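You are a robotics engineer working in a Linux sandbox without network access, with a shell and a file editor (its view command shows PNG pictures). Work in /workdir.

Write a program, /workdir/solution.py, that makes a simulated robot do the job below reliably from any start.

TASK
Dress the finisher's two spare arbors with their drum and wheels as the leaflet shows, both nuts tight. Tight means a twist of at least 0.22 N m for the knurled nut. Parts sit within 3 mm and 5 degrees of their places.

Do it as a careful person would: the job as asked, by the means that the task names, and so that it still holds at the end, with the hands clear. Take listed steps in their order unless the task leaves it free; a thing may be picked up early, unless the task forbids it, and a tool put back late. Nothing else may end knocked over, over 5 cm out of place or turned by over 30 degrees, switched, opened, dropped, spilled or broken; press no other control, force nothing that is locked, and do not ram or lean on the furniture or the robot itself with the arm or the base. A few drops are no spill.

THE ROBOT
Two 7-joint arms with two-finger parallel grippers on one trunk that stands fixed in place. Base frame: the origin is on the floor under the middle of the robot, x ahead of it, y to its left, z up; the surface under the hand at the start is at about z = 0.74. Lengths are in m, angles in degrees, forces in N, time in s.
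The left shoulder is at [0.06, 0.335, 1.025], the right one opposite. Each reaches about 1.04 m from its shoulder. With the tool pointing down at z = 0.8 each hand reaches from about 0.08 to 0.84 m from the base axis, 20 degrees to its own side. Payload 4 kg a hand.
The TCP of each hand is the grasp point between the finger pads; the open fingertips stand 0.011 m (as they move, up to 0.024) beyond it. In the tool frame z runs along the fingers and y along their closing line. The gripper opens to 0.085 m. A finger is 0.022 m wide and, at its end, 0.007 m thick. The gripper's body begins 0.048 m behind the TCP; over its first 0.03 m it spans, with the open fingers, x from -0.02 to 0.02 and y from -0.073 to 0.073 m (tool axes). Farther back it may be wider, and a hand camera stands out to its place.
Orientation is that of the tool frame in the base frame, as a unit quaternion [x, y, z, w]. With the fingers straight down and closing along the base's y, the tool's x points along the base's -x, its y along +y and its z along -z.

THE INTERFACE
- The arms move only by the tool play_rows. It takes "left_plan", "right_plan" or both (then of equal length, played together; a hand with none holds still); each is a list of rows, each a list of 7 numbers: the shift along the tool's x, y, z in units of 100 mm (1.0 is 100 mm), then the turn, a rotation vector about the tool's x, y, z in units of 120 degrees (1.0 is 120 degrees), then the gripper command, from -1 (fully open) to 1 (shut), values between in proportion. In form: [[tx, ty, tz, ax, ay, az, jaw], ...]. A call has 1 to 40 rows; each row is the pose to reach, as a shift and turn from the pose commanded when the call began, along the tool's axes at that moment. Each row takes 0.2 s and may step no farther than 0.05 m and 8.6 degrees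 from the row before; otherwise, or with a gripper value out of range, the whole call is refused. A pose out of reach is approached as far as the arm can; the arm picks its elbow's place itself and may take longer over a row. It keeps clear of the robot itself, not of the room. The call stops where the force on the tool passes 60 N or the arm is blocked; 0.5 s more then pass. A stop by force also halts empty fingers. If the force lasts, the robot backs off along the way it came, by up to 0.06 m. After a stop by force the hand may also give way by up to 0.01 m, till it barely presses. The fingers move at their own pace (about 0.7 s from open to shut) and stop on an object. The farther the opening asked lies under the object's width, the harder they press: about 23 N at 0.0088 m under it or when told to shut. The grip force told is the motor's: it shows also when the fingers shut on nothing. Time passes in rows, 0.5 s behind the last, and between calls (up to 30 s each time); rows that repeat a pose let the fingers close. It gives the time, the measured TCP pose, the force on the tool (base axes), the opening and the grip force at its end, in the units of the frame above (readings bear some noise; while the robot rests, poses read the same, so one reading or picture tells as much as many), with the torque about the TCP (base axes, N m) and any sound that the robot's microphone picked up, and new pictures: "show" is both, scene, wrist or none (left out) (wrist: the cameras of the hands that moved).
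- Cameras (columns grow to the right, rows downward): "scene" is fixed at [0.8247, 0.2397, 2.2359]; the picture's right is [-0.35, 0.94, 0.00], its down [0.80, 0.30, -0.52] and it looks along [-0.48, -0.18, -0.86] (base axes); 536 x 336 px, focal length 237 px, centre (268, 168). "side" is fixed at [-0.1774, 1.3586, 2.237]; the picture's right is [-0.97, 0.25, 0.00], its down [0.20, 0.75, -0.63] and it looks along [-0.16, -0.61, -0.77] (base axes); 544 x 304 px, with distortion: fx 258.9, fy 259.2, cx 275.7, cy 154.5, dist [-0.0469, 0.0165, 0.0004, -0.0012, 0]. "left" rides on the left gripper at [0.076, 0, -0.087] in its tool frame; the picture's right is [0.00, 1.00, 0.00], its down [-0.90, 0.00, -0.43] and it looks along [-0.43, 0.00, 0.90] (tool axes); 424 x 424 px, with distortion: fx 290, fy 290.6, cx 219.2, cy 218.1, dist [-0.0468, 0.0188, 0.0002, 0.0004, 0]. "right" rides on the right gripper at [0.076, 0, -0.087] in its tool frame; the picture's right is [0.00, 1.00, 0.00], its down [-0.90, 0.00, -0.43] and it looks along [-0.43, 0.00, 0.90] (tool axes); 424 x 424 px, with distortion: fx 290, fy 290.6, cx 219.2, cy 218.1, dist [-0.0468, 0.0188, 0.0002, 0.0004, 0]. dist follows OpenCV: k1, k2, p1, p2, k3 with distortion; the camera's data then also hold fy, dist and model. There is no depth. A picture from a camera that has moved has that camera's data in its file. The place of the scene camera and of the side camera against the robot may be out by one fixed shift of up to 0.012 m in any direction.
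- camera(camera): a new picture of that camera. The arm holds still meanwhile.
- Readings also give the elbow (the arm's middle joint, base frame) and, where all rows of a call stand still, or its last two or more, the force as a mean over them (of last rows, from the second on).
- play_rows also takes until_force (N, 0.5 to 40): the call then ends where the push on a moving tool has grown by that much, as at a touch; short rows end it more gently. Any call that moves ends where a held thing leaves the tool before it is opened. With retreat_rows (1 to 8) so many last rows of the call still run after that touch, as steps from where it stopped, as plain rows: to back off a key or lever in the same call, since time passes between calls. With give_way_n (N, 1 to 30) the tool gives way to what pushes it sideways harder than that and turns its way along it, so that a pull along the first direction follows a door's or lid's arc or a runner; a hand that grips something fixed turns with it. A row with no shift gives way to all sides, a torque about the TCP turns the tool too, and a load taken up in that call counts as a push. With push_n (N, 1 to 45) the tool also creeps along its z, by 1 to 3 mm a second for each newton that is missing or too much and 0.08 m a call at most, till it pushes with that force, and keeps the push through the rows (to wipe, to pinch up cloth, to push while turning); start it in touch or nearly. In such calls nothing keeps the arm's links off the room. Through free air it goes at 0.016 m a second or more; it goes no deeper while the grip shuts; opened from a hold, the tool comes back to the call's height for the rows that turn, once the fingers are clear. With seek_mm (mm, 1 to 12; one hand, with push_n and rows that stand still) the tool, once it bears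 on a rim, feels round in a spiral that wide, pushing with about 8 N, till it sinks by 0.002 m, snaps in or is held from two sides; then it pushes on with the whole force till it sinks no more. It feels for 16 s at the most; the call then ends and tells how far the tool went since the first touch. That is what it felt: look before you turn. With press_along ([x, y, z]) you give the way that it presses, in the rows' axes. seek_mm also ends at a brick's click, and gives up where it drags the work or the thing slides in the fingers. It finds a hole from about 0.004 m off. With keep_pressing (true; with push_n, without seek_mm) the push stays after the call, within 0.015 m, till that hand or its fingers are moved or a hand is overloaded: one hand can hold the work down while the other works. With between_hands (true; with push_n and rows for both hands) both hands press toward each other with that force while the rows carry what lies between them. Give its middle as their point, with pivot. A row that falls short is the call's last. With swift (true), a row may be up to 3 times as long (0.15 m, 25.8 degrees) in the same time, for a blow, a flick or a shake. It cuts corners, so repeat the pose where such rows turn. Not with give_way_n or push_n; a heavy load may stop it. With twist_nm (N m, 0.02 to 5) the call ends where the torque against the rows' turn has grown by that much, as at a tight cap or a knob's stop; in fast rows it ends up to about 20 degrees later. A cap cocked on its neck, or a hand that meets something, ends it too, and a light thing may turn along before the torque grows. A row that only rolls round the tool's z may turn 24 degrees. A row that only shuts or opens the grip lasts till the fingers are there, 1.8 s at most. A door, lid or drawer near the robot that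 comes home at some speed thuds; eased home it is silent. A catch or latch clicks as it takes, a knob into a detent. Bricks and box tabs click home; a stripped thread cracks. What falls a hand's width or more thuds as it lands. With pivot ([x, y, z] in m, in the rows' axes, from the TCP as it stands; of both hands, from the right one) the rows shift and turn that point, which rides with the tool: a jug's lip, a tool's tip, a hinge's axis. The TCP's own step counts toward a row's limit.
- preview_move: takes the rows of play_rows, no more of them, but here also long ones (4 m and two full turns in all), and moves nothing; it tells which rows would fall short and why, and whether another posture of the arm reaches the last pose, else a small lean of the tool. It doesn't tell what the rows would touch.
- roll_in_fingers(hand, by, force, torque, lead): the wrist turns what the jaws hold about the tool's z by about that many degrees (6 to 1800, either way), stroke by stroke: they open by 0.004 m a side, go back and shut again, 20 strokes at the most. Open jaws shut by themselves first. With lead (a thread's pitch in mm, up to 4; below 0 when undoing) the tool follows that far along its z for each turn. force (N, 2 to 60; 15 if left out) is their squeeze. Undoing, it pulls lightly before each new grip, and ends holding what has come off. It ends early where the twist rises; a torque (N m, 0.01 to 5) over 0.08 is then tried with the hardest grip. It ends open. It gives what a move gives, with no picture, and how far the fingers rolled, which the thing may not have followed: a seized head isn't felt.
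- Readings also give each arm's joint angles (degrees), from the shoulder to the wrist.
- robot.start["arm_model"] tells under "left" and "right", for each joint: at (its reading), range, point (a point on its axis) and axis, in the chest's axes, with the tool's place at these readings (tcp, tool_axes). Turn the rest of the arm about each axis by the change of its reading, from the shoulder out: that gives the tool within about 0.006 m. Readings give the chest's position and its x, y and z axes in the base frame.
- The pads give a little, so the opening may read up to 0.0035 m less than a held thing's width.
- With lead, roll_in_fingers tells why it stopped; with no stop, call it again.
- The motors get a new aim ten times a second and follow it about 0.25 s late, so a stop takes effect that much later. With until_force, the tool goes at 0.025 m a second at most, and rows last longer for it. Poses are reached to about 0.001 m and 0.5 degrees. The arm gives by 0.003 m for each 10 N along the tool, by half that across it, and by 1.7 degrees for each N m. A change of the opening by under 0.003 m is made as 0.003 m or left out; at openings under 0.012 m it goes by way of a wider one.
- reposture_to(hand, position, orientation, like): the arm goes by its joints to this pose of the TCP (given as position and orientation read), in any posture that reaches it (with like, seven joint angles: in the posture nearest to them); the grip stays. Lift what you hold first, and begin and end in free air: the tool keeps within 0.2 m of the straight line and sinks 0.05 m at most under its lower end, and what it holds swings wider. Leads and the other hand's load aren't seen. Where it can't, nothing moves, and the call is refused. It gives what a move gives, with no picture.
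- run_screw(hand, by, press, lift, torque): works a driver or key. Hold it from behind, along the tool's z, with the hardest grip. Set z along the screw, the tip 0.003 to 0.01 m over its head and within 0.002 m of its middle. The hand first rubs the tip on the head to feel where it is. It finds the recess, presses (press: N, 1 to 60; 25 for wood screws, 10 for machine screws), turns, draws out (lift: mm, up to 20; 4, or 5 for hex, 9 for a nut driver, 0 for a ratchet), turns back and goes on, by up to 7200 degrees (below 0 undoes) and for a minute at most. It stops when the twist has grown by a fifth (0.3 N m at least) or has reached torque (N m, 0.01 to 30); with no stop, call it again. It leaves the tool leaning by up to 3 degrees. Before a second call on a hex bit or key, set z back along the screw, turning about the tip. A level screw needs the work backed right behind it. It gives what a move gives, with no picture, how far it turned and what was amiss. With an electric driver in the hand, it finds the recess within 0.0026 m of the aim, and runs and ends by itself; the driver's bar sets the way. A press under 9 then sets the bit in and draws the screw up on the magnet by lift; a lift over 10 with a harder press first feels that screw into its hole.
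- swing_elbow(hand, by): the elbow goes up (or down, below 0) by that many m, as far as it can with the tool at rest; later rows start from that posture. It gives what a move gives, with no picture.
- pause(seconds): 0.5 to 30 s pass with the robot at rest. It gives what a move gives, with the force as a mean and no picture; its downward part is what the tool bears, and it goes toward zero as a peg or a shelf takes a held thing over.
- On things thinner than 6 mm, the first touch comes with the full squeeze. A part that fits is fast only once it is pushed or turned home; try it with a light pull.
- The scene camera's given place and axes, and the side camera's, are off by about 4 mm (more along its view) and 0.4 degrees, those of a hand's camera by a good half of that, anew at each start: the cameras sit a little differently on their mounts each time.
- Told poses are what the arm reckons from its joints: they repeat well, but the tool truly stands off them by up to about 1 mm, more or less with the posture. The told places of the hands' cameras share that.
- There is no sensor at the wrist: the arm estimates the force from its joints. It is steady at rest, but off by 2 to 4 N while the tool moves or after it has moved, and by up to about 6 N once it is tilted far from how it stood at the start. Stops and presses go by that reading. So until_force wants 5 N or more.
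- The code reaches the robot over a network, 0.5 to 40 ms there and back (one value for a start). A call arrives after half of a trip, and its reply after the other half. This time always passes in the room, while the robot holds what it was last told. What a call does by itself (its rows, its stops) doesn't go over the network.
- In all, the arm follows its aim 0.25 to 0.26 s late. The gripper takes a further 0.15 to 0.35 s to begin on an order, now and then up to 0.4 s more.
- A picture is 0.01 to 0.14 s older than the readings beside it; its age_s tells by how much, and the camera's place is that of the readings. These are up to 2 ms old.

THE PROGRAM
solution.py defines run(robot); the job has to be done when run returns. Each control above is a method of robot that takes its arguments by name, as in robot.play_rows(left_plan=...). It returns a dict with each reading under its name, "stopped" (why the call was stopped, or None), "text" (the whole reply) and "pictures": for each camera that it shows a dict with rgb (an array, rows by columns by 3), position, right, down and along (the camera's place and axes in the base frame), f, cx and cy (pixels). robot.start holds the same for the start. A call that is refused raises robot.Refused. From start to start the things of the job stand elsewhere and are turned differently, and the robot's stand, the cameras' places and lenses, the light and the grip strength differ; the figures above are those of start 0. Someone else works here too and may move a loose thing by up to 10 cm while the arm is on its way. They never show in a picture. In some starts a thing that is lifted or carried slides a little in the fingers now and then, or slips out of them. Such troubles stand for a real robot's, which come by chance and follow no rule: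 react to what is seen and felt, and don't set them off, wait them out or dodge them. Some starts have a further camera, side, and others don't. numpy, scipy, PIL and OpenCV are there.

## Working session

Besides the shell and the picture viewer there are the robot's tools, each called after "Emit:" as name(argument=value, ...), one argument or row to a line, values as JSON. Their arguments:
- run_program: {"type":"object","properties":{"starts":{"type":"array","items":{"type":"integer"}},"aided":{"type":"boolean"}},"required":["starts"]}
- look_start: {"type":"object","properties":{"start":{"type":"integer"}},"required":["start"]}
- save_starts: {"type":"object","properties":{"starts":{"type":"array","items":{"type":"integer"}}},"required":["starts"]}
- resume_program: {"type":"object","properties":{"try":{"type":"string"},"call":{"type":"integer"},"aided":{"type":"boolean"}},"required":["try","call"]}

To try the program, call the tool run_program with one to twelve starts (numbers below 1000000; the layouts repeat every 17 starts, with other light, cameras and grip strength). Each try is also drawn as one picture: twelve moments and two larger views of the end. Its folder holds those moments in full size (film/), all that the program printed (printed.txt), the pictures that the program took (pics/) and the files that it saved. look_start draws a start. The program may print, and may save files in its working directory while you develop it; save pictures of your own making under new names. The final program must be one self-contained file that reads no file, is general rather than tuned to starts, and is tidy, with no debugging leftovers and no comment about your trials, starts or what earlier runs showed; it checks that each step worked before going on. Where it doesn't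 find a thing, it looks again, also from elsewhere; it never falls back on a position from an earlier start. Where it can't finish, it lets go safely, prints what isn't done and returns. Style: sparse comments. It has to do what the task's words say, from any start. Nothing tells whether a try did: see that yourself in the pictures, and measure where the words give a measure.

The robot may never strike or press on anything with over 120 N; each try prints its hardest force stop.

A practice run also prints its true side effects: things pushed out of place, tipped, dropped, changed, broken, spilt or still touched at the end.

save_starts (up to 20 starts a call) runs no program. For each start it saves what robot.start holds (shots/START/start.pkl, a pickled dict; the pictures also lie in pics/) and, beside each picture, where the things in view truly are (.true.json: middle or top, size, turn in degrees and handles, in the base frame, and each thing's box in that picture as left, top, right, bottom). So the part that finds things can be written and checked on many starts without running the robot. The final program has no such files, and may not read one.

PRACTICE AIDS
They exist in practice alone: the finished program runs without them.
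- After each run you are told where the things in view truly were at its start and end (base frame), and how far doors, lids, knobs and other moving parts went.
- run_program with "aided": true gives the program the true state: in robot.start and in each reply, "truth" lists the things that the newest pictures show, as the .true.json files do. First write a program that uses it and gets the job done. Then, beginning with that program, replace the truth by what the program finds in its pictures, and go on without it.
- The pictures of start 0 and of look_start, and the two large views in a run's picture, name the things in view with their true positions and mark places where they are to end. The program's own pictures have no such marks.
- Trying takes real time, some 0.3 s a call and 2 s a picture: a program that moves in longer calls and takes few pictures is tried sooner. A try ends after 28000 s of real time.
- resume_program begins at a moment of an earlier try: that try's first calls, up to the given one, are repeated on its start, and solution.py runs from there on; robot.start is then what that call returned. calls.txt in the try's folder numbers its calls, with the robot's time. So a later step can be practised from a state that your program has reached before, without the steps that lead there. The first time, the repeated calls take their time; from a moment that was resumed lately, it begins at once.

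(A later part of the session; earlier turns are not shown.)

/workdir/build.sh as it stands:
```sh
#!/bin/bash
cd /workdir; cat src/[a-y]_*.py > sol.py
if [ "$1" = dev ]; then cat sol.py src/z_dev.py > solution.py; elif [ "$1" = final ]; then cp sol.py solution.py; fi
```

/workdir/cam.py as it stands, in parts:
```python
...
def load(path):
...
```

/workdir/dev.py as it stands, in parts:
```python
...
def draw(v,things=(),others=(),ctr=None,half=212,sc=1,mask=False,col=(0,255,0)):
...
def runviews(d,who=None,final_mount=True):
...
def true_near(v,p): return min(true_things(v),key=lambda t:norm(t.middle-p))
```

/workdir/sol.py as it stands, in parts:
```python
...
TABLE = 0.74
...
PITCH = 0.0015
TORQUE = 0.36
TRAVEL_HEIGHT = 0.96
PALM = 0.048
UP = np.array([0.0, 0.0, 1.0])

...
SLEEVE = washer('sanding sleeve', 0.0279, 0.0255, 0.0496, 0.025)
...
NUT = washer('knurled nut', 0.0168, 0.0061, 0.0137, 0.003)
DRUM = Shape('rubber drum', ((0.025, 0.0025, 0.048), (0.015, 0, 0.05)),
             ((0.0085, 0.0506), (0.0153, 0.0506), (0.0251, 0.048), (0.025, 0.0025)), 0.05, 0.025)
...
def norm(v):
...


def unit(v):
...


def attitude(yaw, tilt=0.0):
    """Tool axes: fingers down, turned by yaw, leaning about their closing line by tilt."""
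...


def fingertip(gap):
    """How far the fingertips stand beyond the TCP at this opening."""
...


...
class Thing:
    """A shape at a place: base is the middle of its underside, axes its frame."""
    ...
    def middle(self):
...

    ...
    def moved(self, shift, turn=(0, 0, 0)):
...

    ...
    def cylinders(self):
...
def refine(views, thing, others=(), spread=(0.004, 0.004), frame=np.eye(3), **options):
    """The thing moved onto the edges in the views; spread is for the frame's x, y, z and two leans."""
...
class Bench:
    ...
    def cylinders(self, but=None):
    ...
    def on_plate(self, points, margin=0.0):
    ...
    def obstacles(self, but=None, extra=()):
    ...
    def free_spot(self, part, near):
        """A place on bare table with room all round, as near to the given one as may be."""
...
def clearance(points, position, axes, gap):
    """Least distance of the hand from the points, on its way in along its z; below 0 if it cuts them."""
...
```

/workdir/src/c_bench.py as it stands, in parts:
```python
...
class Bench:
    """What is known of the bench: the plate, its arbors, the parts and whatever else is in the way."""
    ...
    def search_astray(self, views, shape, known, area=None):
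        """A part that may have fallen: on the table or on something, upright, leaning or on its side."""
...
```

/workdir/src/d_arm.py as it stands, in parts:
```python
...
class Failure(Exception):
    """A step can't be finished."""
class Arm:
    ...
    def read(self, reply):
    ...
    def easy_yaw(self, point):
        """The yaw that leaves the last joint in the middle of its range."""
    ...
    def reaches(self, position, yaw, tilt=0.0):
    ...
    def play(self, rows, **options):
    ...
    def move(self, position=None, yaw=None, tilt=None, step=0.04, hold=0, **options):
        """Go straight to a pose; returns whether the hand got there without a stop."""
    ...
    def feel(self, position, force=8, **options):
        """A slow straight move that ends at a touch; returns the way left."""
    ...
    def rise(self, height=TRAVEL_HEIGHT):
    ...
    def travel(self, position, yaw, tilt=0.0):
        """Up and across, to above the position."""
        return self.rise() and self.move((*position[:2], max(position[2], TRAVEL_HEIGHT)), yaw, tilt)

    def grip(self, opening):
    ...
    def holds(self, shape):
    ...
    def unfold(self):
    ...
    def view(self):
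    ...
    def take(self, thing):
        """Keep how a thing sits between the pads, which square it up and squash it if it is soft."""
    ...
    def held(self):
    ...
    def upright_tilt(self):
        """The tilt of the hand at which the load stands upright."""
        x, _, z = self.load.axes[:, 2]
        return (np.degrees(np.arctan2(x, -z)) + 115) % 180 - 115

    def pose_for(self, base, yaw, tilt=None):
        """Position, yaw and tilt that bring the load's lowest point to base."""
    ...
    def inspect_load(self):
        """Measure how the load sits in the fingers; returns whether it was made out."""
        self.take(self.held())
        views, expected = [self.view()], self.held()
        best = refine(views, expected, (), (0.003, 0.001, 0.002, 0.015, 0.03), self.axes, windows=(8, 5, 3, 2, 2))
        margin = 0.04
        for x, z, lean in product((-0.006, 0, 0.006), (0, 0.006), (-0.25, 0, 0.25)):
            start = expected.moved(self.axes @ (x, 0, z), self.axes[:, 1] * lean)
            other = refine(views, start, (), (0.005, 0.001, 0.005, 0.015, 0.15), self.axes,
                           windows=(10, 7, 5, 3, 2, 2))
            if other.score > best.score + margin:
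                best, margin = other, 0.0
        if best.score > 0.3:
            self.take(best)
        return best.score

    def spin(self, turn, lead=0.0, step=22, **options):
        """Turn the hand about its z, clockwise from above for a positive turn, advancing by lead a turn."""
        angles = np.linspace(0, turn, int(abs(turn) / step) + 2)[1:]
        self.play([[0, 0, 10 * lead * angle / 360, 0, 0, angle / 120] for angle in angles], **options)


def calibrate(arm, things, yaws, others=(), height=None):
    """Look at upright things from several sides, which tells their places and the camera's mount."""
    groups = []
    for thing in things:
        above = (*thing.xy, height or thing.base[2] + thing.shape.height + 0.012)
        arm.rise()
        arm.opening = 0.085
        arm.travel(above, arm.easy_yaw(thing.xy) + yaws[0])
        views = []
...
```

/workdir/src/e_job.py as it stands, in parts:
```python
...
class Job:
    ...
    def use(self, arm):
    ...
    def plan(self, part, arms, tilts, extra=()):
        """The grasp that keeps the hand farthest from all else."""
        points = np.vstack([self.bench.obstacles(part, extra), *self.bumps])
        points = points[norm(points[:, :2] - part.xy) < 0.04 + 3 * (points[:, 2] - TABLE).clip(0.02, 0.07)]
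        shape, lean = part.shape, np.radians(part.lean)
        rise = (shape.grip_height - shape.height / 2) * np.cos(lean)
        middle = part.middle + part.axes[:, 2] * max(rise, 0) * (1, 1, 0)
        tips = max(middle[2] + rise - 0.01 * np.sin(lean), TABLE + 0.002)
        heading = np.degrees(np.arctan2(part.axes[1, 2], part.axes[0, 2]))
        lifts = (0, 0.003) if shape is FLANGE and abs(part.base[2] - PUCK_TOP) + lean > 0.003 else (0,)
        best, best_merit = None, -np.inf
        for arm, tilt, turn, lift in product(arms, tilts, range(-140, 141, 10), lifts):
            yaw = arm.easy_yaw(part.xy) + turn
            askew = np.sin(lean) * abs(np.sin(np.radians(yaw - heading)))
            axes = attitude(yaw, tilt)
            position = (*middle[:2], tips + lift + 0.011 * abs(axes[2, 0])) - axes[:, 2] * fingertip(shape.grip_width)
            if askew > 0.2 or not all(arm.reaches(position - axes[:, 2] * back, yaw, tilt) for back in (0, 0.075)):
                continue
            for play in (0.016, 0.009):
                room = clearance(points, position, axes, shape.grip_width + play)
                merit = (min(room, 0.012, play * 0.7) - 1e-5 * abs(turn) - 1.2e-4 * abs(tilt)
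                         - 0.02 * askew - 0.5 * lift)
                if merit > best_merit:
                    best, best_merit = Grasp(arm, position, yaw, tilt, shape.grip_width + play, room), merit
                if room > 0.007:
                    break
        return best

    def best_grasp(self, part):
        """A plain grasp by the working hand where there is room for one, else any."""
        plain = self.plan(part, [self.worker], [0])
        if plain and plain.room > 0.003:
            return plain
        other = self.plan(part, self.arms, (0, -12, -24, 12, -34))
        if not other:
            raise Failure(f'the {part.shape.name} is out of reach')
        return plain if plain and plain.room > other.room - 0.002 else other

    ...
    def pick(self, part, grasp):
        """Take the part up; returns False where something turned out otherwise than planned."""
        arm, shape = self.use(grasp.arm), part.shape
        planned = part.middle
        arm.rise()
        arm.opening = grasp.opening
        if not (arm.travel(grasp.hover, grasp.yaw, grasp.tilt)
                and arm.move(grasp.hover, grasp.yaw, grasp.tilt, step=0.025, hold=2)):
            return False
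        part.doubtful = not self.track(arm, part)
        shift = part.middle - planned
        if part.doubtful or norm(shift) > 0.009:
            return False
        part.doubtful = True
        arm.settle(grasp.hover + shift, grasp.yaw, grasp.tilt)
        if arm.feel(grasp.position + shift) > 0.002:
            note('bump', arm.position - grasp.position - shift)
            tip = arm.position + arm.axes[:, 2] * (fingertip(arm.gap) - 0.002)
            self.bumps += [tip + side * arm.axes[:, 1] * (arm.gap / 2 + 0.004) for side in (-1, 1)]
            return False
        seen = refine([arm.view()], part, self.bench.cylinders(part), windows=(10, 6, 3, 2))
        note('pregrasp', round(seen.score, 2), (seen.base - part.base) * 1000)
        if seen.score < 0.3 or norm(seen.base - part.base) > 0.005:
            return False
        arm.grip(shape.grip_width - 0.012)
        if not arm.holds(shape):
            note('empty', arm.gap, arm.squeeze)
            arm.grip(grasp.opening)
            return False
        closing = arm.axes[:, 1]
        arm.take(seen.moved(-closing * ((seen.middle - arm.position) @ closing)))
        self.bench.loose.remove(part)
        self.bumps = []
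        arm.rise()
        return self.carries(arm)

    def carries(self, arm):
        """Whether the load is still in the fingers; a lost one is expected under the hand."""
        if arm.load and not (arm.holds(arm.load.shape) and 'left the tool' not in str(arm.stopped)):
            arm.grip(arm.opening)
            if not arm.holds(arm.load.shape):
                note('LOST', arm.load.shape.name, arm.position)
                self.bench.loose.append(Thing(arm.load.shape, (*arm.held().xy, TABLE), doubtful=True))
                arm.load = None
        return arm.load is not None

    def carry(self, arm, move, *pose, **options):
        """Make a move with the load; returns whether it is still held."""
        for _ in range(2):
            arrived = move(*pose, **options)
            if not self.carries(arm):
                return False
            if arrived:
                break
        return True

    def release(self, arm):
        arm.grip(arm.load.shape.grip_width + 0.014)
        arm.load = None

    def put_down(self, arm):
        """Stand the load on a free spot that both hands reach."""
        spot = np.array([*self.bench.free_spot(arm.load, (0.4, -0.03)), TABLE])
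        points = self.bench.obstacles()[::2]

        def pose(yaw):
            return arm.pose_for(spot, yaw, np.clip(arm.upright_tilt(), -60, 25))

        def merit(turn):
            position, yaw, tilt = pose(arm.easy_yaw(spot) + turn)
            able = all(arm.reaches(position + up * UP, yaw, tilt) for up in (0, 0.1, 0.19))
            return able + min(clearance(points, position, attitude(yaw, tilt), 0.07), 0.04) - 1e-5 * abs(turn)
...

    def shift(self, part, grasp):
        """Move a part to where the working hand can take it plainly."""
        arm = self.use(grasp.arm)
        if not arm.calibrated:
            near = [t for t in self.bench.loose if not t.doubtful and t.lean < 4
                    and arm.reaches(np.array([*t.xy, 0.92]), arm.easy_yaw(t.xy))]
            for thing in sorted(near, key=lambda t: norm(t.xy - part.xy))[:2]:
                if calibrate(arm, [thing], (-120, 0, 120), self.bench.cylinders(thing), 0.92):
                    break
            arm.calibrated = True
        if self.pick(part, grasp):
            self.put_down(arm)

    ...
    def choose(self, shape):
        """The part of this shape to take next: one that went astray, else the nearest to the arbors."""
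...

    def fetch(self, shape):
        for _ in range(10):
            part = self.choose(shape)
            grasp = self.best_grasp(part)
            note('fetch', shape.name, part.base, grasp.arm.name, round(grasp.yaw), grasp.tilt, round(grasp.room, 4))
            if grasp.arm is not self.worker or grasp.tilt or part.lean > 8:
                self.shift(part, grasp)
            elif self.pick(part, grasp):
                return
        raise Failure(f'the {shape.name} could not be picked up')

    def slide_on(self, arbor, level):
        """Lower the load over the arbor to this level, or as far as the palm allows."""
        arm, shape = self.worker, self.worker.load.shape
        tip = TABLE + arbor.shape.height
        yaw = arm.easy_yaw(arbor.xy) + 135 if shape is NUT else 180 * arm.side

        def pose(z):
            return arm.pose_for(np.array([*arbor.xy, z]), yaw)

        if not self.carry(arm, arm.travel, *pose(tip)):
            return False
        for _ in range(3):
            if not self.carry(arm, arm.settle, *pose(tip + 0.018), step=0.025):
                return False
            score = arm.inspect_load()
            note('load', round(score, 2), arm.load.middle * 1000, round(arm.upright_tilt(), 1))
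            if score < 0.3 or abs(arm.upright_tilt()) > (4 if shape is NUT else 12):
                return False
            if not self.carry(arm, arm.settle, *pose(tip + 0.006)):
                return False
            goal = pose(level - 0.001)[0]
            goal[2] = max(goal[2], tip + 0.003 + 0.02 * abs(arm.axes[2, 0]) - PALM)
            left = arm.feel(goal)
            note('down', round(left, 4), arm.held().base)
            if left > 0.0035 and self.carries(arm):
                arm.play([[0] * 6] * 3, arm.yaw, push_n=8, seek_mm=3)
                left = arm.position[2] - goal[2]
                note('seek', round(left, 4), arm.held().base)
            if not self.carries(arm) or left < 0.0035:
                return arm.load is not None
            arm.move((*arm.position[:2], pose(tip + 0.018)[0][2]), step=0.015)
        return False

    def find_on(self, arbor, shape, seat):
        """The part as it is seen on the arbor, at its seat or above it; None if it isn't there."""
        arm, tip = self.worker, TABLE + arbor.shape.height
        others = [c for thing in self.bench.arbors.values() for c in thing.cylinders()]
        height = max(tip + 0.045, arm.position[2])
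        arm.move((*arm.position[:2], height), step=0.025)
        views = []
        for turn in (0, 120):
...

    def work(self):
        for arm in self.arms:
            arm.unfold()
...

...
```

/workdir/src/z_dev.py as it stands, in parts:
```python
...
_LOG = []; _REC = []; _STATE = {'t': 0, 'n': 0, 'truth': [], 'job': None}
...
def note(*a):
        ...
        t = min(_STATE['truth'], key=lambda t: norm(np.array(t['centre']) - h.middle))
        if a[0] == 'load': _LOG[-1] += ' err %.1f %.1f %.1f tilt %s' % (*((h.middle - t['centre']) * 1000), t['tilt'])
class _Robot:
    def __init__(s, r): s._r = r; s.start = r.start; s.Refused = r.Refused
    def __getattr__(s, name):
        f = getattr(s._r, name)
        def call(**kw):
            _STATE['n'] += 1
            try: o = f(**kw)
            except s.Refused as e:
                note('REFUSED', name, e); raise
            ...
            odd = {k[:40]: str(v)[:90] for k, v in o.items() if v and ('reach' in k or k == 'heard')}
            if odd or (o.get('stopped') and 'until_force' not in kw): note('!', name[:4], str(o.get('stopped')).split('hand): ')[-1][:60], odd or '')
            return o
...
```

```bash
cd /workdir && python - <<'E'
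p='src/d_arm.py'; s=open(p).read()
s=s[:s.index("    def spin(self")]+'''    def spin(self, turn, step=22, **options):
        """Turn the hand about its z, clockwise from above for a positive turn."""
        angles = np.linspace(0, turn, int(abs(turn) / step) + 2)[1:]
        self.play([[0, 0, 0, 0, 0, angle / 120] for angle in angles], **options)


'''+s[s.index("def calibrate("):]
open(p,'w').write(s)

p='src/a_head.py'; s=open(p).read()
s=s.replace("TORQUE = 0.36\n","TORQUE = 0.36\nSTROKE = 270\nFLATTEST_TILT = -55\n")
open(p,'w').write(s)

p='src/e_job.py'; s=open(p).read()
a=s.index("        self.bench.loose.remove(part)\n        self.bumps = []")
s=s[:a]+'''        self.bench.loose.remove(part)
        self.bumps = []
        if self.bench.on_plate(part.xy) and arm.feel(arm.position + 0.015 * UP, 15) > 0.006:
            note('stuck')
            self.release(arm)
            return False
        arm.rise()
        return self.carries(arm)

    def carries(self, arm):
        """Whether the load is still in the fingers; a lost one is expected under the hand."""
        if arm.load and not (arm.holds(arm.load.shape) and 'left the tool' not in arm.stopped):
            arm.grip(arm.opening)
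            if not arm.holds(arm.load.shape):
                note('LOST', arm.load.shape.name, arm.position)
                self.release(arm)
        return arm.load is not None

    def carry(self, arm, move, *pose, **options):
        """Make a move with the load; returns whether it is still held."""
        for _ in range(2):
            arrived = move(*pose, **options)
            if not self.carries(arm):
                return False
            if arrived:
                break
        return True

    def release(self, arm):
        """Open the fingers; returns the load, which is a loose part again, to be looked for under the hand."""
        if not arm.load:
            return None
        held, arm.load = arm.held(), None
        part = Thing(held.shape, held.base, unit(held.axes.T).T).moved((TABLE + held.depth - held.middle[2]) * UP)
        part.doubtful = True
        self.bench.loose.append(part)
        arm.grip(held.shape.grip_width + 0.014)
        return part

    def put_down(self, arm, on_rim=False):
        """Stand the load on a free spot that both hands reach, or tip it onto its rim there."""
        spot = np.array([*self.bench.free_spot(arm.load, (0.4, -0.03)), TABLE])
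        points = self.bench.obstacles()[::2]

        def pose(yaw):
            tilt = FLATTEST_TILT if on_rim else np.clip(arm.upright_tilt(), FLATTEST_TILT, 25)
            return arm.pose_for(spot, yaw, tilt)

        def merit(turn):
            position, yaw, tilt = pose(arm.easy_yaw(spot) + turn)
            able = all(arm.reaches(position + up * UP, yaw, tilt) for up in (0, 0.1, 0.19))
            return able + min(clearance(points, position, attitude(yaw, tilt), 0.07), 0.04) - 1e-5 * abs(turn)

        position, yaw, tilt = pose(arm.easy_yaw(spot) + max(range(-130, 131, 10), key=merit))
        note('put down', spot, round(yaw - arm.easy_yaw(spot)), round(tilt), round(merit(yaw - arm.easy_yaw(spot)), 3))
        if not (self.carry(arm, arm.travel, position, yaw, tilt)
                and self.carry(arm, arm.move, position + 0.06 * UP, yaw, tilt, hold=1)):
            return None
        arm.inspect_load()
        position, yaw, tilt = pose(yaw)
        if self.carry(arm, arm.move, position + 0.025 * UP, yaw, tilt):
            arm.feel(position - 0.001 * UP, 6)
        if not self.carries(arm):
            return None
        part = self.release(arm)
        if part.lean < 8:
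            part.base, part.axes, part.doubtful = spot, np.eye(3), False
        arm.rise()
        return part

'''+s[s.index("    def shift(self"):s.index("    def fetch(self")]+'''    def slide_on(self, arbor, level):
        """Lower the load over the arbor to this level, or as far as the palm allows, and let it go."""
        arm, shape = self.worker, self.worker.load.shape
        tip = TABLE + arbor.shape.height
        yaw = 180 * arm.side

        def pose(z):
            return arm.pose_for(np.array([*arbor.xy, z]), yaw)

        if not self.carry(arm, arm.travel, *pose(tip)):
            return
        for _ in range(3):
            if not self.carry(arm, arm.settle, *pose(tip + 0.018), step=0.025):
                return
            score = arm.inspect_load()
            note('load', round(score, 2), arm.load.middle * 1000, round(arm.upright_tilt(), 1))
            if score < 0.3 or abs(arm.upright_tilt()) > 12:
                break
            if not self.carry(arm, arm.settle, *pose(tip + 0.006)):
                return
            goal = pose(level - 0.001)[0]
            goal[2] = max(goal[2], tip + 0.003 + 0.02 * abs(arm.axes[2, 0]) - PALM)
            left = arm.feel(goal)
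            note('down', round(left, 4), arm.held().base)
            if left > 0.0035 and self.carries(arm):
                arm.play([[0] * 6] * 3, push_n=8, seek_mm=3)
                left = arm.position[2] - goal[2]
                note('seek', round(left, 4), arm.held().base)
            if not self.carries(arm) or left < 0.0035:
                self.release(arm)
                return
            arm.move((*arm.position[:2], pose(tip + 0.018)[0][2]), step=0.015)
        self.put_down(arm)

    def find_on(self, part, arbor, seat):
        """Look for the part on the arbor, at its seat or above it; returns whether it is there."""
        arm, tip = self.use(self.worker), TABLE + arbor.shape.height
        others = [c for thing in self.bench.arbors.values() for c in thing.cylinders()]
        above, easy = (*arbor.xy, max(tip + 0.055, arm.position[2] + 0.02)), arm.easy_yaw(arbor.xy)
        arm.move((*arm.position[:2], above[2]), step=0.025)
        views = []
        for turn in (-1, 1) if arm.yaw < easy else (1, -1):
            arm.move(above, easy + 75 * turn, 0, hold=2)
            views.append(arm.view())
        fits = [refine(views, Thing(part.shape, (*arbor.xy, z)), others, (0.001, 0.001, 0.003, 0.05, 0.05),
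                       windows=(6, 4, 3, 2)) for z in np.arange(seat, tip + 0.002, 0.005)]
        best = max(fits, key=lambda thing: thing.score)
        note('on', part.shape.name, round(best.score, 2), (best.base - (*arbor.xy, seat)) * 1000, round(best.lean, 1))
        part.doubtful = best.score < 0.42 or best.base[2] < seat - 0.004
        if not part.doubtful:
            part.base, part.axes = best.base, best.axes
        return not part.doubtful

    @staticmethod
    def seated(part, seat):
        return part.middle[2] - part.shape.height / 2 < seat + 0.0025 and part.lean < 4.5

    def screw_down(self, arbor, height, seat):
        """Run the nut down in long strokes and tighten it; returns whether the twist was reached."""
        arm = self.worker
        easy = arm.easy_yaw(arbor.xy)
        lead = PITCH * STROKE / 360

        def take_hold(yaw):
            arm.grip(NUT.grip_width + 0.014)
            arm.spin(arm.yaw - yaw)
            z = max(height, seat) + NUT.grip_height + fingertip(NUT.grip_width)
            arm.move((*arbor.xy, z), yaw, 0, step=0.015, hold=1)
            arm.grip(NUT.grip_width - 0.012)
            return arm.holds(NUT)

        while height > seat + lead + 0.0005 and take_hold(easy + STROKE / 2):
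            z = arm.position[2]
            arm.spin(STROKE, push_n=5)
            height -= lead
            note('stroke', round(height, 4), round((arm.position[2] - z) * 1000, 1), arm.gap, arm.squeeze, arm.reply[arm.name + '_moment'][2])
        tight = take_hold(easy)
        if tight:
            arm.read(arm.robot.roll_in_fingers(hand=arm.name, by=900, force=25, torque=TORQUE, lead=PITCH * 1000))
            note('roll', arm.reply.get('fingers rolled'), arm.reply[arm.name + '_moment'][2], arm.gap)
            height = seat
            tight = any(word in arm.stopped for word in ('torque', 'too hard')) and take_hold(easy + 30)
        if tight:
            # A new grip may ease the nut, so end on a turn that goes on till the pads ride over the knurl.
            for _ in range(7):
                arm.spin(9, step=5)
                note('last', arm.gap, arm.squeeze, arm.reply[arm.name + '_moment'][2])
        arm.grip(NUT.grip_width + 0.014)
        return tight

    def tighten(self, nut, arbor, seat):
        """Returns whether the nut is down and tight; one that does not bite is taken off and turned over."""
        for _ in range(3):
            if nut.lean > 10 or nut.base[2] > seat + 0.014:
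                return False
            tight = self.screw_down(arbor, nut.base[2], seat)
            if not self.find_on(nut, arbor, seat):
                return False
            if self.seated(nut, seat):
                if tight:
                    return True
                break
        note('turn over')
        grasp = self.plan(nut, [self.worker], [20])
        if grasp and self.pick(nut, grasp) and self.put_down(self.worker, on_rim=True):
            nut = self.bench.loose[-1]
            nut.base, nut.axes = nut.base + nut.axes[:, 2] * NUT.height, nut.axes * (1, -1, -1)
        return False

    def dress(self, shape, arbor, seat):
        bench = self.bench
        for _ in range(24):
            part = self.choose(shape)
            grasp = self.best_grasp(part)
            note('fetch', shape.name, part.base, round(part.lean), grasp.arm.name, round(grasp.yaw), grasp.tilt, round(grasp.room, 4))
            if grasp.arm is not self.worker or grasp.tilt or part.lean > 8:
                self.shift(part, grasp)
            elif self.pick(part, grasp):
                self.slide_on(arbor, seat + 0.0095 * (shape is NUT))
            for part in [t for t in bench.loose if t.shape is shape and t.doubtful and norm(t.xy - arbor.xy) < 0.03]:
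                if self.find_on(part, arbor, seat) and (
                        self.tighten(part, arbor, seat) if shape is NUT else self.seated(part, seat)):
                    bench.loose.remove(part)
                    bench.fitted.append(Thing(shape, (*arbor.xy, seat)))
                    return
        raise Failure(f'the {shape.name} does not go on the {arbor.shape.name}')

'''+s[s.index("    def work(self"):]
s=s.replace('''            askew = np.sin(lean) * abs(np.sin(np.radians(yaw - heading)))
''','''            askew = np.sin(lean) * abs(np.sin(np.radians(yaw - heading)))
            top_first = np.sin(lean) * np.cos(np.radians(yaw - heading)) * (shape is NUT)
''')
s=s.replace('''                         - 0.02 * askew - 0.5 * lift)''','''                         - 0.02 * askew - 0.5 * lift + 0.004 * top_first)''')
s=s.replace("1.2e-4 * abs(tilt)\n","1.2e-4 * abs(tilt - tilts[0])\n")
s=s.replace('''        plain = self.plan(part, [self.worker], [0])
        if plain and plain.room > 0.003:
            return plain
        other = self.plan(part, self.arms, (0, -12, -24, 12, -34))
''','''        tilt = 20 if part.lean > 45 else 0
        plain = self.plan(part, [self.worker], [tilt])
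        if plain and plain.room > 0.003:
            return plain
        other = self.plan(part, self.arms, [tilt - less for less in (0, 12, 24, -12, 34)])
''')
open(p,'w').write(s)
E
./build.sh; python - <<'E'
import sys; sys.path.insert(0,'/workdir')
from sol import *
# which horizontal direction comes up when the tilt is lowered, at yaw 30?
A=attitude(30,20); B=attitude(30,-55)
for sgn in (1,-1):
    d=sgn*np.array([np.cos(np.radians(30)),np.sin(np.radians(30)),0]); print(sgn,(B@A.T@d).round(2))
print((B@A.T@UP).round(2))
E
```

```text
1 [ 0.22  0.13 -0.97]
-1 [-0.22 -0.13  0.97]
[0.84 0.48 0.26]
```

```bash
cd /workdir && python - <<'E'
p='src/e_job.py'; s=open(p).read()
s=s.replace("top_first = np.sin(lean) * np.cos","top_first = -np.sin(lean) * np.cos")
s=s.replace('''        if grasp and self.pick(nut, grasp) and self.put_down(self.worker, on_rim=True):
            nut = self.bench.loose[-1]
            nut.base, nut.axes = nut.base + nut.axes[:, 2] * NUT.height, nut.axes * (1, -1, -1)
''','''        laid = grasp and self.pick(nut, grasp) and self.put_down(self.worker, on_rim=True)
        if laid:
            laid.base, laid.axes = laid.base + laid.axes[:, 2] * NUT.height, laid.axes * (1, -1, -1)
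''')
s=s.replace("        self.bumps = []\n\n    def use","        self.bumps = []\n        self.failed = []\n\n    def use")
s=s.replace('''                room = clearance(points, position, axes, shape.grip_width + play)
''','''                room = clearance(points, position, axes, shape.grip_width + play) - 0.1 * sum(
                    g.arm is arm and g.tilt == tilt and abs(g.yaw - yaw) < 25 for g in self.failed)
''')
s=s.replace('''                and arm.move(grasp.hover, grasp.yaw, grasp.tilt, step=0.025, hold=2)):
            return False
''','''                and arm.move(grasp.hover, grasp.yaw, grasp.tilt, step=0.025, hold=2)):
            self.failed.append(grasp)
            return False
''')
s=s.replace('''            tip = arm.position + arm.axes[:, 2] * (fingertip(arm.gap) - 0.002)
            self.bumps += [tip + side * arm.axes[:, 1] * (arm.gap / 2 + 0.004) for side in (-1, 1)]
            return False
''','''            self.failed.append(grasp)
            return False
''')
s=s.replace("        self.bumps = []\n        self.failed","        self.failed").replace("        self.bumps = []\n","        self.failed = []\n")
s=s.replace("np.vstack([self.bench.obstacles(part, extra), *self.bumps])","self.bench.obstacles(part, extra)")
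open(p,'w').write(s)
p='src/d_arm.py'; s=open(p).read()
s=s.replace('''        return self.rise() and self.move((*position[:2], max(position[2], TRAVEL_HEIGHT)), yaw, tilt)
''','''        goal = (*position[:2], max(position[2], TRAVEL_HEIGHT))
        if not self.rise():
            return False
        if not self.move(goal, yaw, tilt) and 'out of reach' in self.stopped:
            self.unfold()
            self.move(goal, yaw, tilt)
        return not self.stopped
''')
open(p,'w').write(s)
p='src/z_dev.py'; s=open(p).read()
s=s.replace("if odd or (o.get('stopped') and 'until_force' not in kw)","if odd or (o.get('stopped') and 'until_force' not in kw)")
s=s.replace('''        if a[0] == 'load': _LOG[-1] += ' err %.1f %.1f %.1f tilt %s' % (*((h.middle - t['centre']) * 1000), t['tilt'])
''','''        if a[0] == 'load': _LOG[-1] += ' err %.1f %.1f %.1f tilt %s' % (*((h.middle - t['centre']) * 1000), t['tilt'])
    if a[0] in ('on', 'hunt') and _STATE['truth']:
        import inspect
        L = inspect.stack()[1].frame.f_locals; h = L.get('best') or L.get('found') or L['part']
        T = [t for t in _STATE['truth'] if t['name'].endswith(h.shape.name)]
        if T:
            t = min(T, key=lambda t: norm(np.array(t['centre']) - h.middle))
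            _LOG[-1] += ' err %.1f %.1f %.1f tilt %s' % (*((h.middle - t['centre']) * 1000), t['tilt'])
''')
open(p,'w').write(s)
E
grep -n "bumps" src/*.py; ./build.sh dev; python -m pyflakes sol.py 2>/dev/null | grep -v note | head; cat > lg.sh <<'E'
#!/bin/bash
# lg.sh RUNDIRPREFIX [extra grep -v pattern]
for f in /workdir/runs/$1*/log.txt; do echo "== $f"; grep -v "track\|pregrasp${2:+\\|$2}" $f | sed 's/; the commanded pose is now.*\({.*}\)$/ \1/; s/; the comm.*//' | cut -c1-150; done
E
chmod +x lg.sh
cat > t9.py <<'E'
from dev import *
import sys
f=lambda a:' '.join('%+.1f'%x for x in a*1000)
class R: start=None
for run in ('012','013'):
  for v in runviews(run,['inspect_load']):
    if v.load.shape not in (DRUM,SLEEVE,NUT): continue
    ax=v.r['axes']; t=true_near(v,v.r['position'])
    a=Arm.__new__(Arm); a.position,a.axes,a.gap=v.r['position'],ax,v.r['gap']; a.view=lambda: v
    a.take(v.load); sc=a.inspect_load(); h=a.held()
    print(run,v.r['n'],'%14s gap %.4f kin %s | fit %s %.2f lean %.1f true %d'%(t.shape.name,v.r['gap'],f((v.load.middle-t.middle)@ax),f((h.middle-t.middle)@ax),sc,h.lean,t.score))
E
python t9.py
```

```text
012 91    rubber drum gap 0.0451 kin -0.7 -0.2 -0.6 | fit +0.3 -0.4 -1.6 0.78 lean 0.6 true 0
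012 99    rubber drum gap 0.0496 kin -4.2 +0.3 +3.2 | fit +1.0 +0.2 -1.4 0.77 lean 9.0 true 10
012 107    rubber drum gap 0.0496 kin +0.9 -0.5 -2.4 | fit +1.4 -0.1 -2.1 0.77 lean 8.7 true 8
012 116    rubber drum gap 0.0484 kin +2.9 +0.5 -3.4 | fit +1.0 +0.4 -2.5 0.78 lean 1.3 true 1
012 134    rubber drum gap 0.0445 kin -1.1 +0.4 +0.1 | fit +0.8 +0.3 -1.8 0.79 lean 0.4 true 0
012 158 sanding sleeve gap 0.0532 kin +0.2 -0.5 +0.3 | fit +0.8 -0.4 -1.7 0.75 lean 0.9 true 1
013 109    rubber drum gap 0.0451 kin -0.4 -0.3 +0.4 | fit +0.4 -0.2 -0.4 0.78 lean 0.3 true 0
013 117    rubber drum gap 0.0496 kin -4.8 +0.6 +5.4 | fit +0.4 +0.5 -0.7 0.76 lean 6.5 true 7
013 140 sanding sleeve gap 0.0532 kin +0.6 +0.4 +0.4 | fit +1.0 +0.5 -0.8 0.74 lean 0.2 true 0
013 359    knurled nut gap 0.0328 kin -0.8 -0.0 +0.1 | fit +2.0 -0.1 -3.8 0.76 lean 49.2 true 49
013 382    knurled nut gap 0.0339 kin +2.3 -0.2 -5.2 | fit +0.3 -0.7 -0.2 0.66 lean 9.4 true 8
013 431    knurled nut gap 0.0336 kin +5.3 -0.5 -7.2 | fit +0.4 -0.6 -0.6 0.44 lean 5.5 true 173
```

```bash
cd /workdir && sed -i 's/best = refine(views, expected, (), (0.003, 0.001, 0.002, 0.015, 0.03)/best = refine(views, expected, (), (0.0003, 0.001, 0.003, 0.015, 0.03)/' src/d_arm.py && ./build.sh dev && sed -i 's/    if v.load.shape not in (DRUM,SLEEVE,NUT): continue//' t9.py && python t9.py | cut -c1-110
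```

```text
012 49         flange gap 0.0577 kin -0.4 +0.6 -0.2 | fit -0.4 +0.5 -0.9 0.82 lean 0.8 true 1
012 70         flange gap 0.0571 kin -1.6 -0.6 +0.4 | fit -1.4 -0.3 +0.8 0.81 lean 0.8 true 0
012 91    rubber drum gap 0.0451 kin -0.7 -0.2 -0.6 | fit -0.5 -0.4 -0.9 0.76 lean 0.3 true 0
012 99    rubber drum gap 0.0496 kin -4.2 +0.3 +3.2 | fit +1.3 +0.3 -1.8 0.80 lean 9.4 true 10
012 107    rubber drum gap 0.0496 kin +0.9 -0.5 -2.4 | fit +1.0 -0.1 -1.8 0.78 lean 8.8 true 8
012 116    rubber drum gap 0.0484 kin +2.9 +0.5 -3.4 | fit +0.9 +0.4 -2.2 0.78 lean 0.8 true 1
012 134    rubber drum gap 0.0445 kin -1.1 +0.4 +0.1 | fit +0.8 +0.3 -1.8 0.79 lean 0.4 true 0
012 158 sanding sleeve gap 0.0532 kin +0.2 -0.5 +0.3 | fit +0.5 -0.4 -1.4 0.75 lean 0.7 true 1
012 180    brush wheel gap 0.0353 kin +0.4 +0.7 -0.7 | fit +0.4 +0.7 -1.7 0.81 lean 0.7 true 1
012 201   brass spacer gap 0.0260 kin -0.3 +0.1 -4.1 | fit -0.3 -0.1 -0.8 0.82 lean 0.3 true 0
012 209   brass spacer gap 0.0260 kin +1.5 -0.6 -2.6 | fit +1.4 -0.4 -2.2 0.79 lean 1.3 true 1
012 230     felt wheel gap 0.0372 kin +1.2 -0.3 +0.5 | fit +0.9 -0.2 -0.7 0.81 lean 0.3 true 1
012 238     felt wheel gap 0.0372 kin +1.4 -0.1 -1.3 | fit +1.1 -0.1 -1.0 0.77 lean 1.4 true 1
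012 246     felt wheel gap 0.0372 kin +1.4 +0.4 -1.5 | fit +1.1 +0.7 -1.4 0.76 lean 1.4 true 1
012 255     felt wheel gap 0.0367 kin +1.1 -0.0 -2.3 | fit +0.8 +0.1 -1.4 0.75 lean 1.3 true 0
012 273     felt wheel gap 0.0367 kin +1.3 -0.1 -0.4 | fit +1.0 -0.2 -1.9 0.79 lean 1.4 true 1
012 326         flange gap 0.0580 kin -1.7 +0.5 -0.3 | fit -0.2 +0.3 -1.1 0.82 lean 0.3 true 0
013 66         flange gap 0.0571 kin -0.8 +0.4 -1.1 | fit -0.8 +0.4 -0.0 0.84 lean 7.8 true 8
013 88         flange gap 0.0577 kin -0.2 -0.2 +0.1 | fit -0.3 -0.3 -0.5 0.83 lean 0.6 true 1
013 109    rubber drum gap 0.0451 kin -0.4 -0.3 +0.4 | fit -0.2 -0.2 +0.1 0.77 lean 0.1 true 0
013 117    rubber drum gap 0.0496 kin -4.8 +0.6 +5.4 | fit +0.7 +0.5 -1.2 0.78 lean 6.8 true 7
013 140 sanding sleeve gap 0.0532 kin +0.6 +0.4 +0.4 | fit +0.8 +0.5 -0.4 0.75 lean 0.2 true 0
013 163    brush wheel gap 0.0353 kin +1.7 -0.1 -0.3 | fit +1.3 -0.1 -1.9 0.80 lean 0.8 true 1
013 211   brass spacer gap 0.0280 kin +3.2 -0.2 -3.8 | fit -0.1 +0.0 +0.2 0.74 lean 8.9 true 9
013 229   brass spacer gap 0.0260 kin -0.1 -0.4 -0.2 | fit -0.1 -0.3 -0.4 0.83 lean 0.3 true 0
013 266     felt wheel gap 0.0356 kin +1.3 -0.1 -1.1 | fit +1.0 -0.3 -0.9 0.76 lean 2.1 true 2
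013 315         flange gap 0.0577 kin +0.8 -0.2 -2.2 | fit -0.7 -0.1 -0.2 0.84 lean 4.4 true 4
013 337         flange gap 0.0580 kin -0.4 +0.5 -0.4 | fit -0.5 +0.5 -0.7 0.78 lean 1.0 true 1
013 359    knurled nut gap 0.0328 kin -0.8 -0.0 +0.1 | fit +2.0 -0.1 -3.8 0.76 lean 49.2 true 49
013 382    knurled nut gap 0.0339 kin +2.3 -0.2 -5.2 | fit +0.3 -0.7 -0.2 0.66 lean 9.4 true 8
013 431    knurled nut gap 0.0336 kin +5.3 -0.5 -7.2 | fit +0.4 -0.6 -0.6 0.44 lean 5.5 true 173
```

Emit:
run_program(
  starts=[36],
  aided=true,
)

```text
start 36: the program ran to its end; ended at 985 s after 544 calls; force stops 0; side effects: none; picture: runs/015_start36/film.png
truly, at the start (base frame, m): steel flange middle [0.776, -0.06, 0.76], turned -95.0 degrees; rubber drum middle [0.512, 0.114, 0.765], turned -76.0 degrees; sanding sleeve middle [0.523, -0.21, 0.765], turned 98.0 degrees; steel flange middle [0.769, -0.15, 0.76], turned -95.0 degrees; steel flange middle [0.761, -0.24, 0.76], turned -95.0 degrees; brush wheel middle [0.451, -0.375, 0.757], turned -2.0 degrees; brass spacer middle [0.665, 0.035, 0.747], turned 82.0 degrees; felt wheel middle [0.675, -0.447, 0.756], turned 75.0 degrees; steel flange middle [0.754, -0.329, 0.76], turned -95.0 degrees; knurled nut middle [0.78, 0.019, 0.747], turned 178.0 degrees; knurled nut middle [0.682, -0.089, 0.747], turned 82.0 degrees
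truly, at the end (base frame, m): steel flange middle [0.605, -0.266, 0.868], turned -115.0 degrees; rubber drum middle [0.605, -0.134, 0.809], turned -120.0 degrees; sanding sleeve middle [0.605, -0.134, 0.809], turned 83.0 degrees; steel flange middle [0.605, -0.134, 0.838], turned -108.0 degrees; steel flange middle [0.605, -0.133, 0.78], turned -109.0 degrees; brush wheel middle [0.605, -0.266, 0.801], turned -11.0 degrees; brass spacer middle [0.606, -0.266, 0.825], turned 51.0 degrees; felt wheel middle [0.605, -0.265, 0.848], turned 86.0 degrees; steel flange middle [0.605, -0.266, 0.78], turned -97.0 degrees; knurled nut middle [0.605, -0.266, 0.88], turned 68.0 degrees; knurled nut middle [0.605, -0.134, 0.849], turned 74.0 degrees
Both arbors are dressed and both nuts are tight.
t 985 calls 544 cpu 35
```

```bash
cd /workdir && ./lg.sh 015
```

```text
== /workdir/runs/015_start36/log.txt
   61 #35 fetch flange [0.7619 -0.2395 0.7560] 0 right -162 0 0.0107
   90 #50 load 0.8 [-1.2 -0.1 14.2] -0.2 err 0.2 -0.1 0.2 tilt 1
   95 #53 down 0.0004 [0.6050 -0.1336 0.7955]
  106 #59 on flange 0.9 [-0.0 0.1 -2.1] 0.4 err 0.1 0.4 -2.1 tilt 0
  106 #59 fetch flange [0.7544 -0.3293 0.7560] 0 right -180 0 0.0107
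  126 #73 load 0.74 [-0.4 -0.2 13.9] 0 err 0.1 0.3 0.3 tilt 1
  131 #76 down 0.0004 [0.6055 -0.2656 0.8263]
  142 #82 on flange 0.9 [0.6 0.1 -1.8] 0.5 err 0.8 0.3 -1.8 tilt 0
  142 #82 fetch rubber drum [0.5095 0.1121 0.7400] 0 right -135 0 0.0868
  162 #97 load 0.74 [-0.6 -0.0 20.9] -0.2 err -0.0 0.3 -0.4 tilt 1
  168 #100 down 0.0002 [0.6052 -0.1339 0.7831]
  178 #106 on rubber drum 0.84 [0.4854 0.0170 -0.9377] 0.2 err 0.5 0.3 -0.6 tilt 0
  178 #106 fetch sanding sleeve [0.5236 -0.2101 0.7400] 0 right -165 0 0.0242
  198 #121 load 0.75 [-0.0 0.1 18.7] 0.3 err 1.0 0.1 1.5 tilt 0
  204 #124 down 0.0019 [0.6054 -0.1343 0.7852]
  214 #130 on sanding sleeve 0.8 [0.8505 -0.4711 -0.3197] 1.8 err 0.2 -0.2 -0.5 tilt 0
  214 #130 fetch brush wheel [0.4516 -0.3757 0.7400] 0 right -186 0 0.1059
  232 #143 hunt brush wheel [0.4613 -0.2929 0.7400] 0 0.83 err 0.3 0.1 0.0 tilt 0
  232 #143 fetch brush wheel [0.4613 -0.2929 0.7400] 0 right -174 0 0.04
  251 #157 load 0.82 [0.7 -0.1 29.9] 0.1 err 0.7 -0.2 0.4 tilt 0
  258 #160 down 0.0005 [0.6049 -0.2658 0.7967]
  269 #166 on brush wheel 0.79 [0.4492 0.0123 -0.9978] 0.3 err 0.6 0.2 -1.0 tilt 0
  269 #166 fetch brass spacer [0.6637 0.0331 0.7400] 0 right -149 0 0.0658
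  289 #181 load 0.84 [-0.3 0.0 18.8] -0.1 err -0.5 0.0 0.4 tilt 0
  295 #184 down 0.0005 [0.6056 -0.2660 0.8182]
  306 #190 on brass spacer 0.75 [0.0665 -0.4428 -0.9838] 0.8 err -0.6 -0.2 -1.0 tilt 0
  306 #190 fetch felt wheel [0.6764 -0.4478 0.7400] 0 right -190 0 0.076
  325 #205 load 0.77 [-0.8 0.1 29.6] -0.7 err 0.4 -0.4 0.8 tilt 0
  331 #208 down 0.0014 [0.6059 -0.2652 0.8328]
  341 #214 on felt wheel 0.89 [-0.2 0.7 -1.4] 0.3 err 0.1 -0.1 -1.4 tilt 0
  341 #214 fetch flange [0.7695 -0.1499 0.7560] 0 right -165 -12 0.0106
  359 #226 put down [0.4000 -0.0300 0.7400] 0 12 1.04
  375 #238 hunt flange [0.3999 -0.0302 0.7400] 0 0.94 err 0.9 -0.2 0.0 tilt 0
  375 #238 fetch flange [0.3999 -0.0302 0.7400] 0 right -138 0 0.1251
  396 #252 load 0.8 [-0.1 -0.3 16.9] -0.1 err 0.5 -0.0 0.6 tilt 1
  400 #255 down 0.0011 [0.6048 -0.1337 0.8341]
  410 #261 on flange 0.88 [-0.0594 -0.2951 -1.0575] 0.3 err 0.1 0.0 -1.1 tilt 0
  410 #261 fetch flange [0.7774 -0.0601 0.7560] 0 right -159 -12 0.0106
  428 #273 put down [0.4000 -0.0300 0.7400] 0 12 1.04
  444 #285 hunt flange [0.3994 -0.0308 0.7400] 0 0.94 err 0.4 0.2 0.0 tilt 0
  444 #285 fetch flange [0.3994 -0.0308 0.7400] 0 right -138 0 0.1244
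  467 #299 load 0.77 [-0.5 0.2 16.7] -0.3 err -0.7 0.4 0.1 tilt 0
  471 #302 down 0.0008 [0.6052 -0.2662 0.8640]
  482 #308 on flange 0.76 [0.0037 -0.3614 -0.4139] 0.8 err 0.3 -0.1 -0.4 tilt 0
  482 #308 fetch knurled nut [0.6826 -0.0885 0.7400] 0 right -188 0 0.0112
  502 #323 load 0.61 [-1.0 0.0 20.8] -1 err -1.8 0.2 -2.1 tilt 0
  505 #326 down 0.0057 [0.6060 -0.1343 0.8567]
  510 #327 ! play it sank and bears again, or is held from two sides
  510 #327 seek -0.001 [0.6037 -0.1336 0.8501]
  520 #333 on knurled nut 0.66 [0.0 0.0 10.3] 0.4 err 0.1 0.3 0.1 tilt 0
  534 #339 stroke 0.8511 -1.6 0.0312 21.7 0.07
  551 #345 stroke 0.85 -1.4 0.0312 19.5 0.04
  569 #351 stroke 0.8489 -1.9 0.0312 20 -0.01
  587 #357 stroke 0.8478 -1.5 0.0317 18.8 -0.1
  604 #363 stroke 0.8466 -1.5 0.0317 19.5 0.01
  622 #369 stroke 0.8455 -1.8 0.0312 19.4 0.05
  639 #375 stroke 0.8444 -1.8 0.0312 19.6 -0.1
  657 #381 stroke 0.8433 -1.4 0.0317 19.7 0.22
  677 #387 ! roll the twist at the wrist rose to the torque asked for 
  677 #387 roll 2 -0.04 0.0481
  683 #393 last 0.0333 22 0.48
  685 #394 last 0.0341 21.6 0.33
  686 #395 last 0.0335 21.4 0.09
  686 #396 last 0.0328 21.9 -0.22
  688 #397 last 0.0317 19.8 0.16
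  689 #398 last 0.0333 21.7 0.2
  690 #399 last 0.0341 21.4 0.26
  700 #405 on knurled nut 0.7 [-0.0146 0.1333 -0.4339] 1.3 err 0.1 0.5 -0.6 tilt 0
  700 #405 fetch knurled nut [0.7790 0.0166 0.7400] 0 left 156 -12 0.0204
  722 #418 put down [0.4000 -0.0300 0.7400] 0 12 1.04
  741 #431 hunt knurled nut [0.4005 -0.0261 0.7486] 8 0.71 err 0.2 1.0 8.4 tilt 0
  741 #431 fetch knurled nut [0.4005 -0.0261 0.7486] 8 right -118 0 0.1274
  759 #441 put down [0.4000 -0.0300 0.7400] -30 -9 1.04
  770 #448 fetch knurled nut [0.4000 -0.0300 0.7400] 0 right -138 0 0.1242
  788 #462 load 0.61 [-0.3 -0.1 18.7] -1 err -0.0 -0.3 -0.7 tilt 0
  791 #464 down 0.0017 [0.6052 -0.2660 0.8828]
  802 #470 on knurled nut 0.65 [-0.3 -0.0 10.5] 1.2 err -0.2 0.2 -0.6 tilt 0
  816 #476 stroke 0.8814 -1.2 0.0317 19.7 -0.03
  833 #482 stroke 0.8803 -1.3 0.0317 19.5 0.02
  851 #488 stroke 0.8791 -1.7 0.0312 19.4 -0.14
  868 #494 stroke 0.878 -1.4 0.0312 20.1 0.04
  886 #500 stroke 0.8769 -1.3 0.0312 19.7 0.06
  904 #506 stroke 0.8758 -1.3 0.0317 19.3 -0.05
  922 #512 stroke 0.8746 -1.2 0.0317 19.2 0.08
  939 #518 stroke 0.8735 -1.8 0.0317 19.5 0.3
  960 #524 ! roll the twist at the wrist rose to the torque asked for 
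  960 #524 roll 2 -0.02 0.0484
  966 #530 last 0.0335 21.6 0.24
  967 #531 last 0.0341 21.8 0.1
  968 #532 last 0.0333 21.5 -0.01
  969 #533 last 0.0317 21.5 -0.04
  970 #534 last 0.0328 22.4 0.42
  971 #535 last 0.0335 21.6 0.23
  972 #536 last 0.0341 21.1 0.07
  981 #542 on knurled nut 0.72 [-0.3 -0.2 -0.1] 1.1 err -0.2 0.2 -1.2 tilt 0
```

```bash
cd /workdir && sed -i 's/return (np.degrees(np.arctan2(x, -z)) + 115) % 180 - 115/return (np.degrees(np.arctan2(-x, -z)) + 115) % 180 - 115/' src/d_arm.py && sed -i 's/while height > seat + lead + 0.0005 and/while height > seat + lead + 0.0015 and/' src/e_job.py && ./build.sh dev && cat > t9.py <<'E'
from dev import *
vs=runviews('015',['hunt'])[-2:]
t=true_near(vs[0],np.array([.4,-.03,.75])); print(t.base,[v.r['hand'] for v in vs])
a=refine(vs,t,(),(0.006,0.006,0.008,0.2,0.2,0.2),windows=(9,7,5,3,2,2)); b=refine(vs,t)
print((a.middle-t.middle)*1000,a.lean,a.score,(b.middle-t.middle)*1000,b.score)
B=Bench(); f=B.search_astray(vs,NUT,[],(t.xy,0.19)); print((f.middle-t.middle)*1000,f.lean,f.score)
ims=[draw(v,th,ctr=t.middle,half=30,sc=6) for th in ([],[b],[f]) for v in vs]
cv2.imwrite('v/a.png',np.hstack([np.vstack(ims[k:k+2]) for k in (0,2,4)]))
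E
python t9.py
```

```text
[ 0.4    -0.028   0.7401] ['right', 'right']
[0.2443 1.0461 6.8509] 8.471877801240542 0.72825414 [ 0.0993 -0.4864  0.    ] 0.71334
[ 0.0609 -0.3652 -0.15  ] 0.0 0.7138777
```

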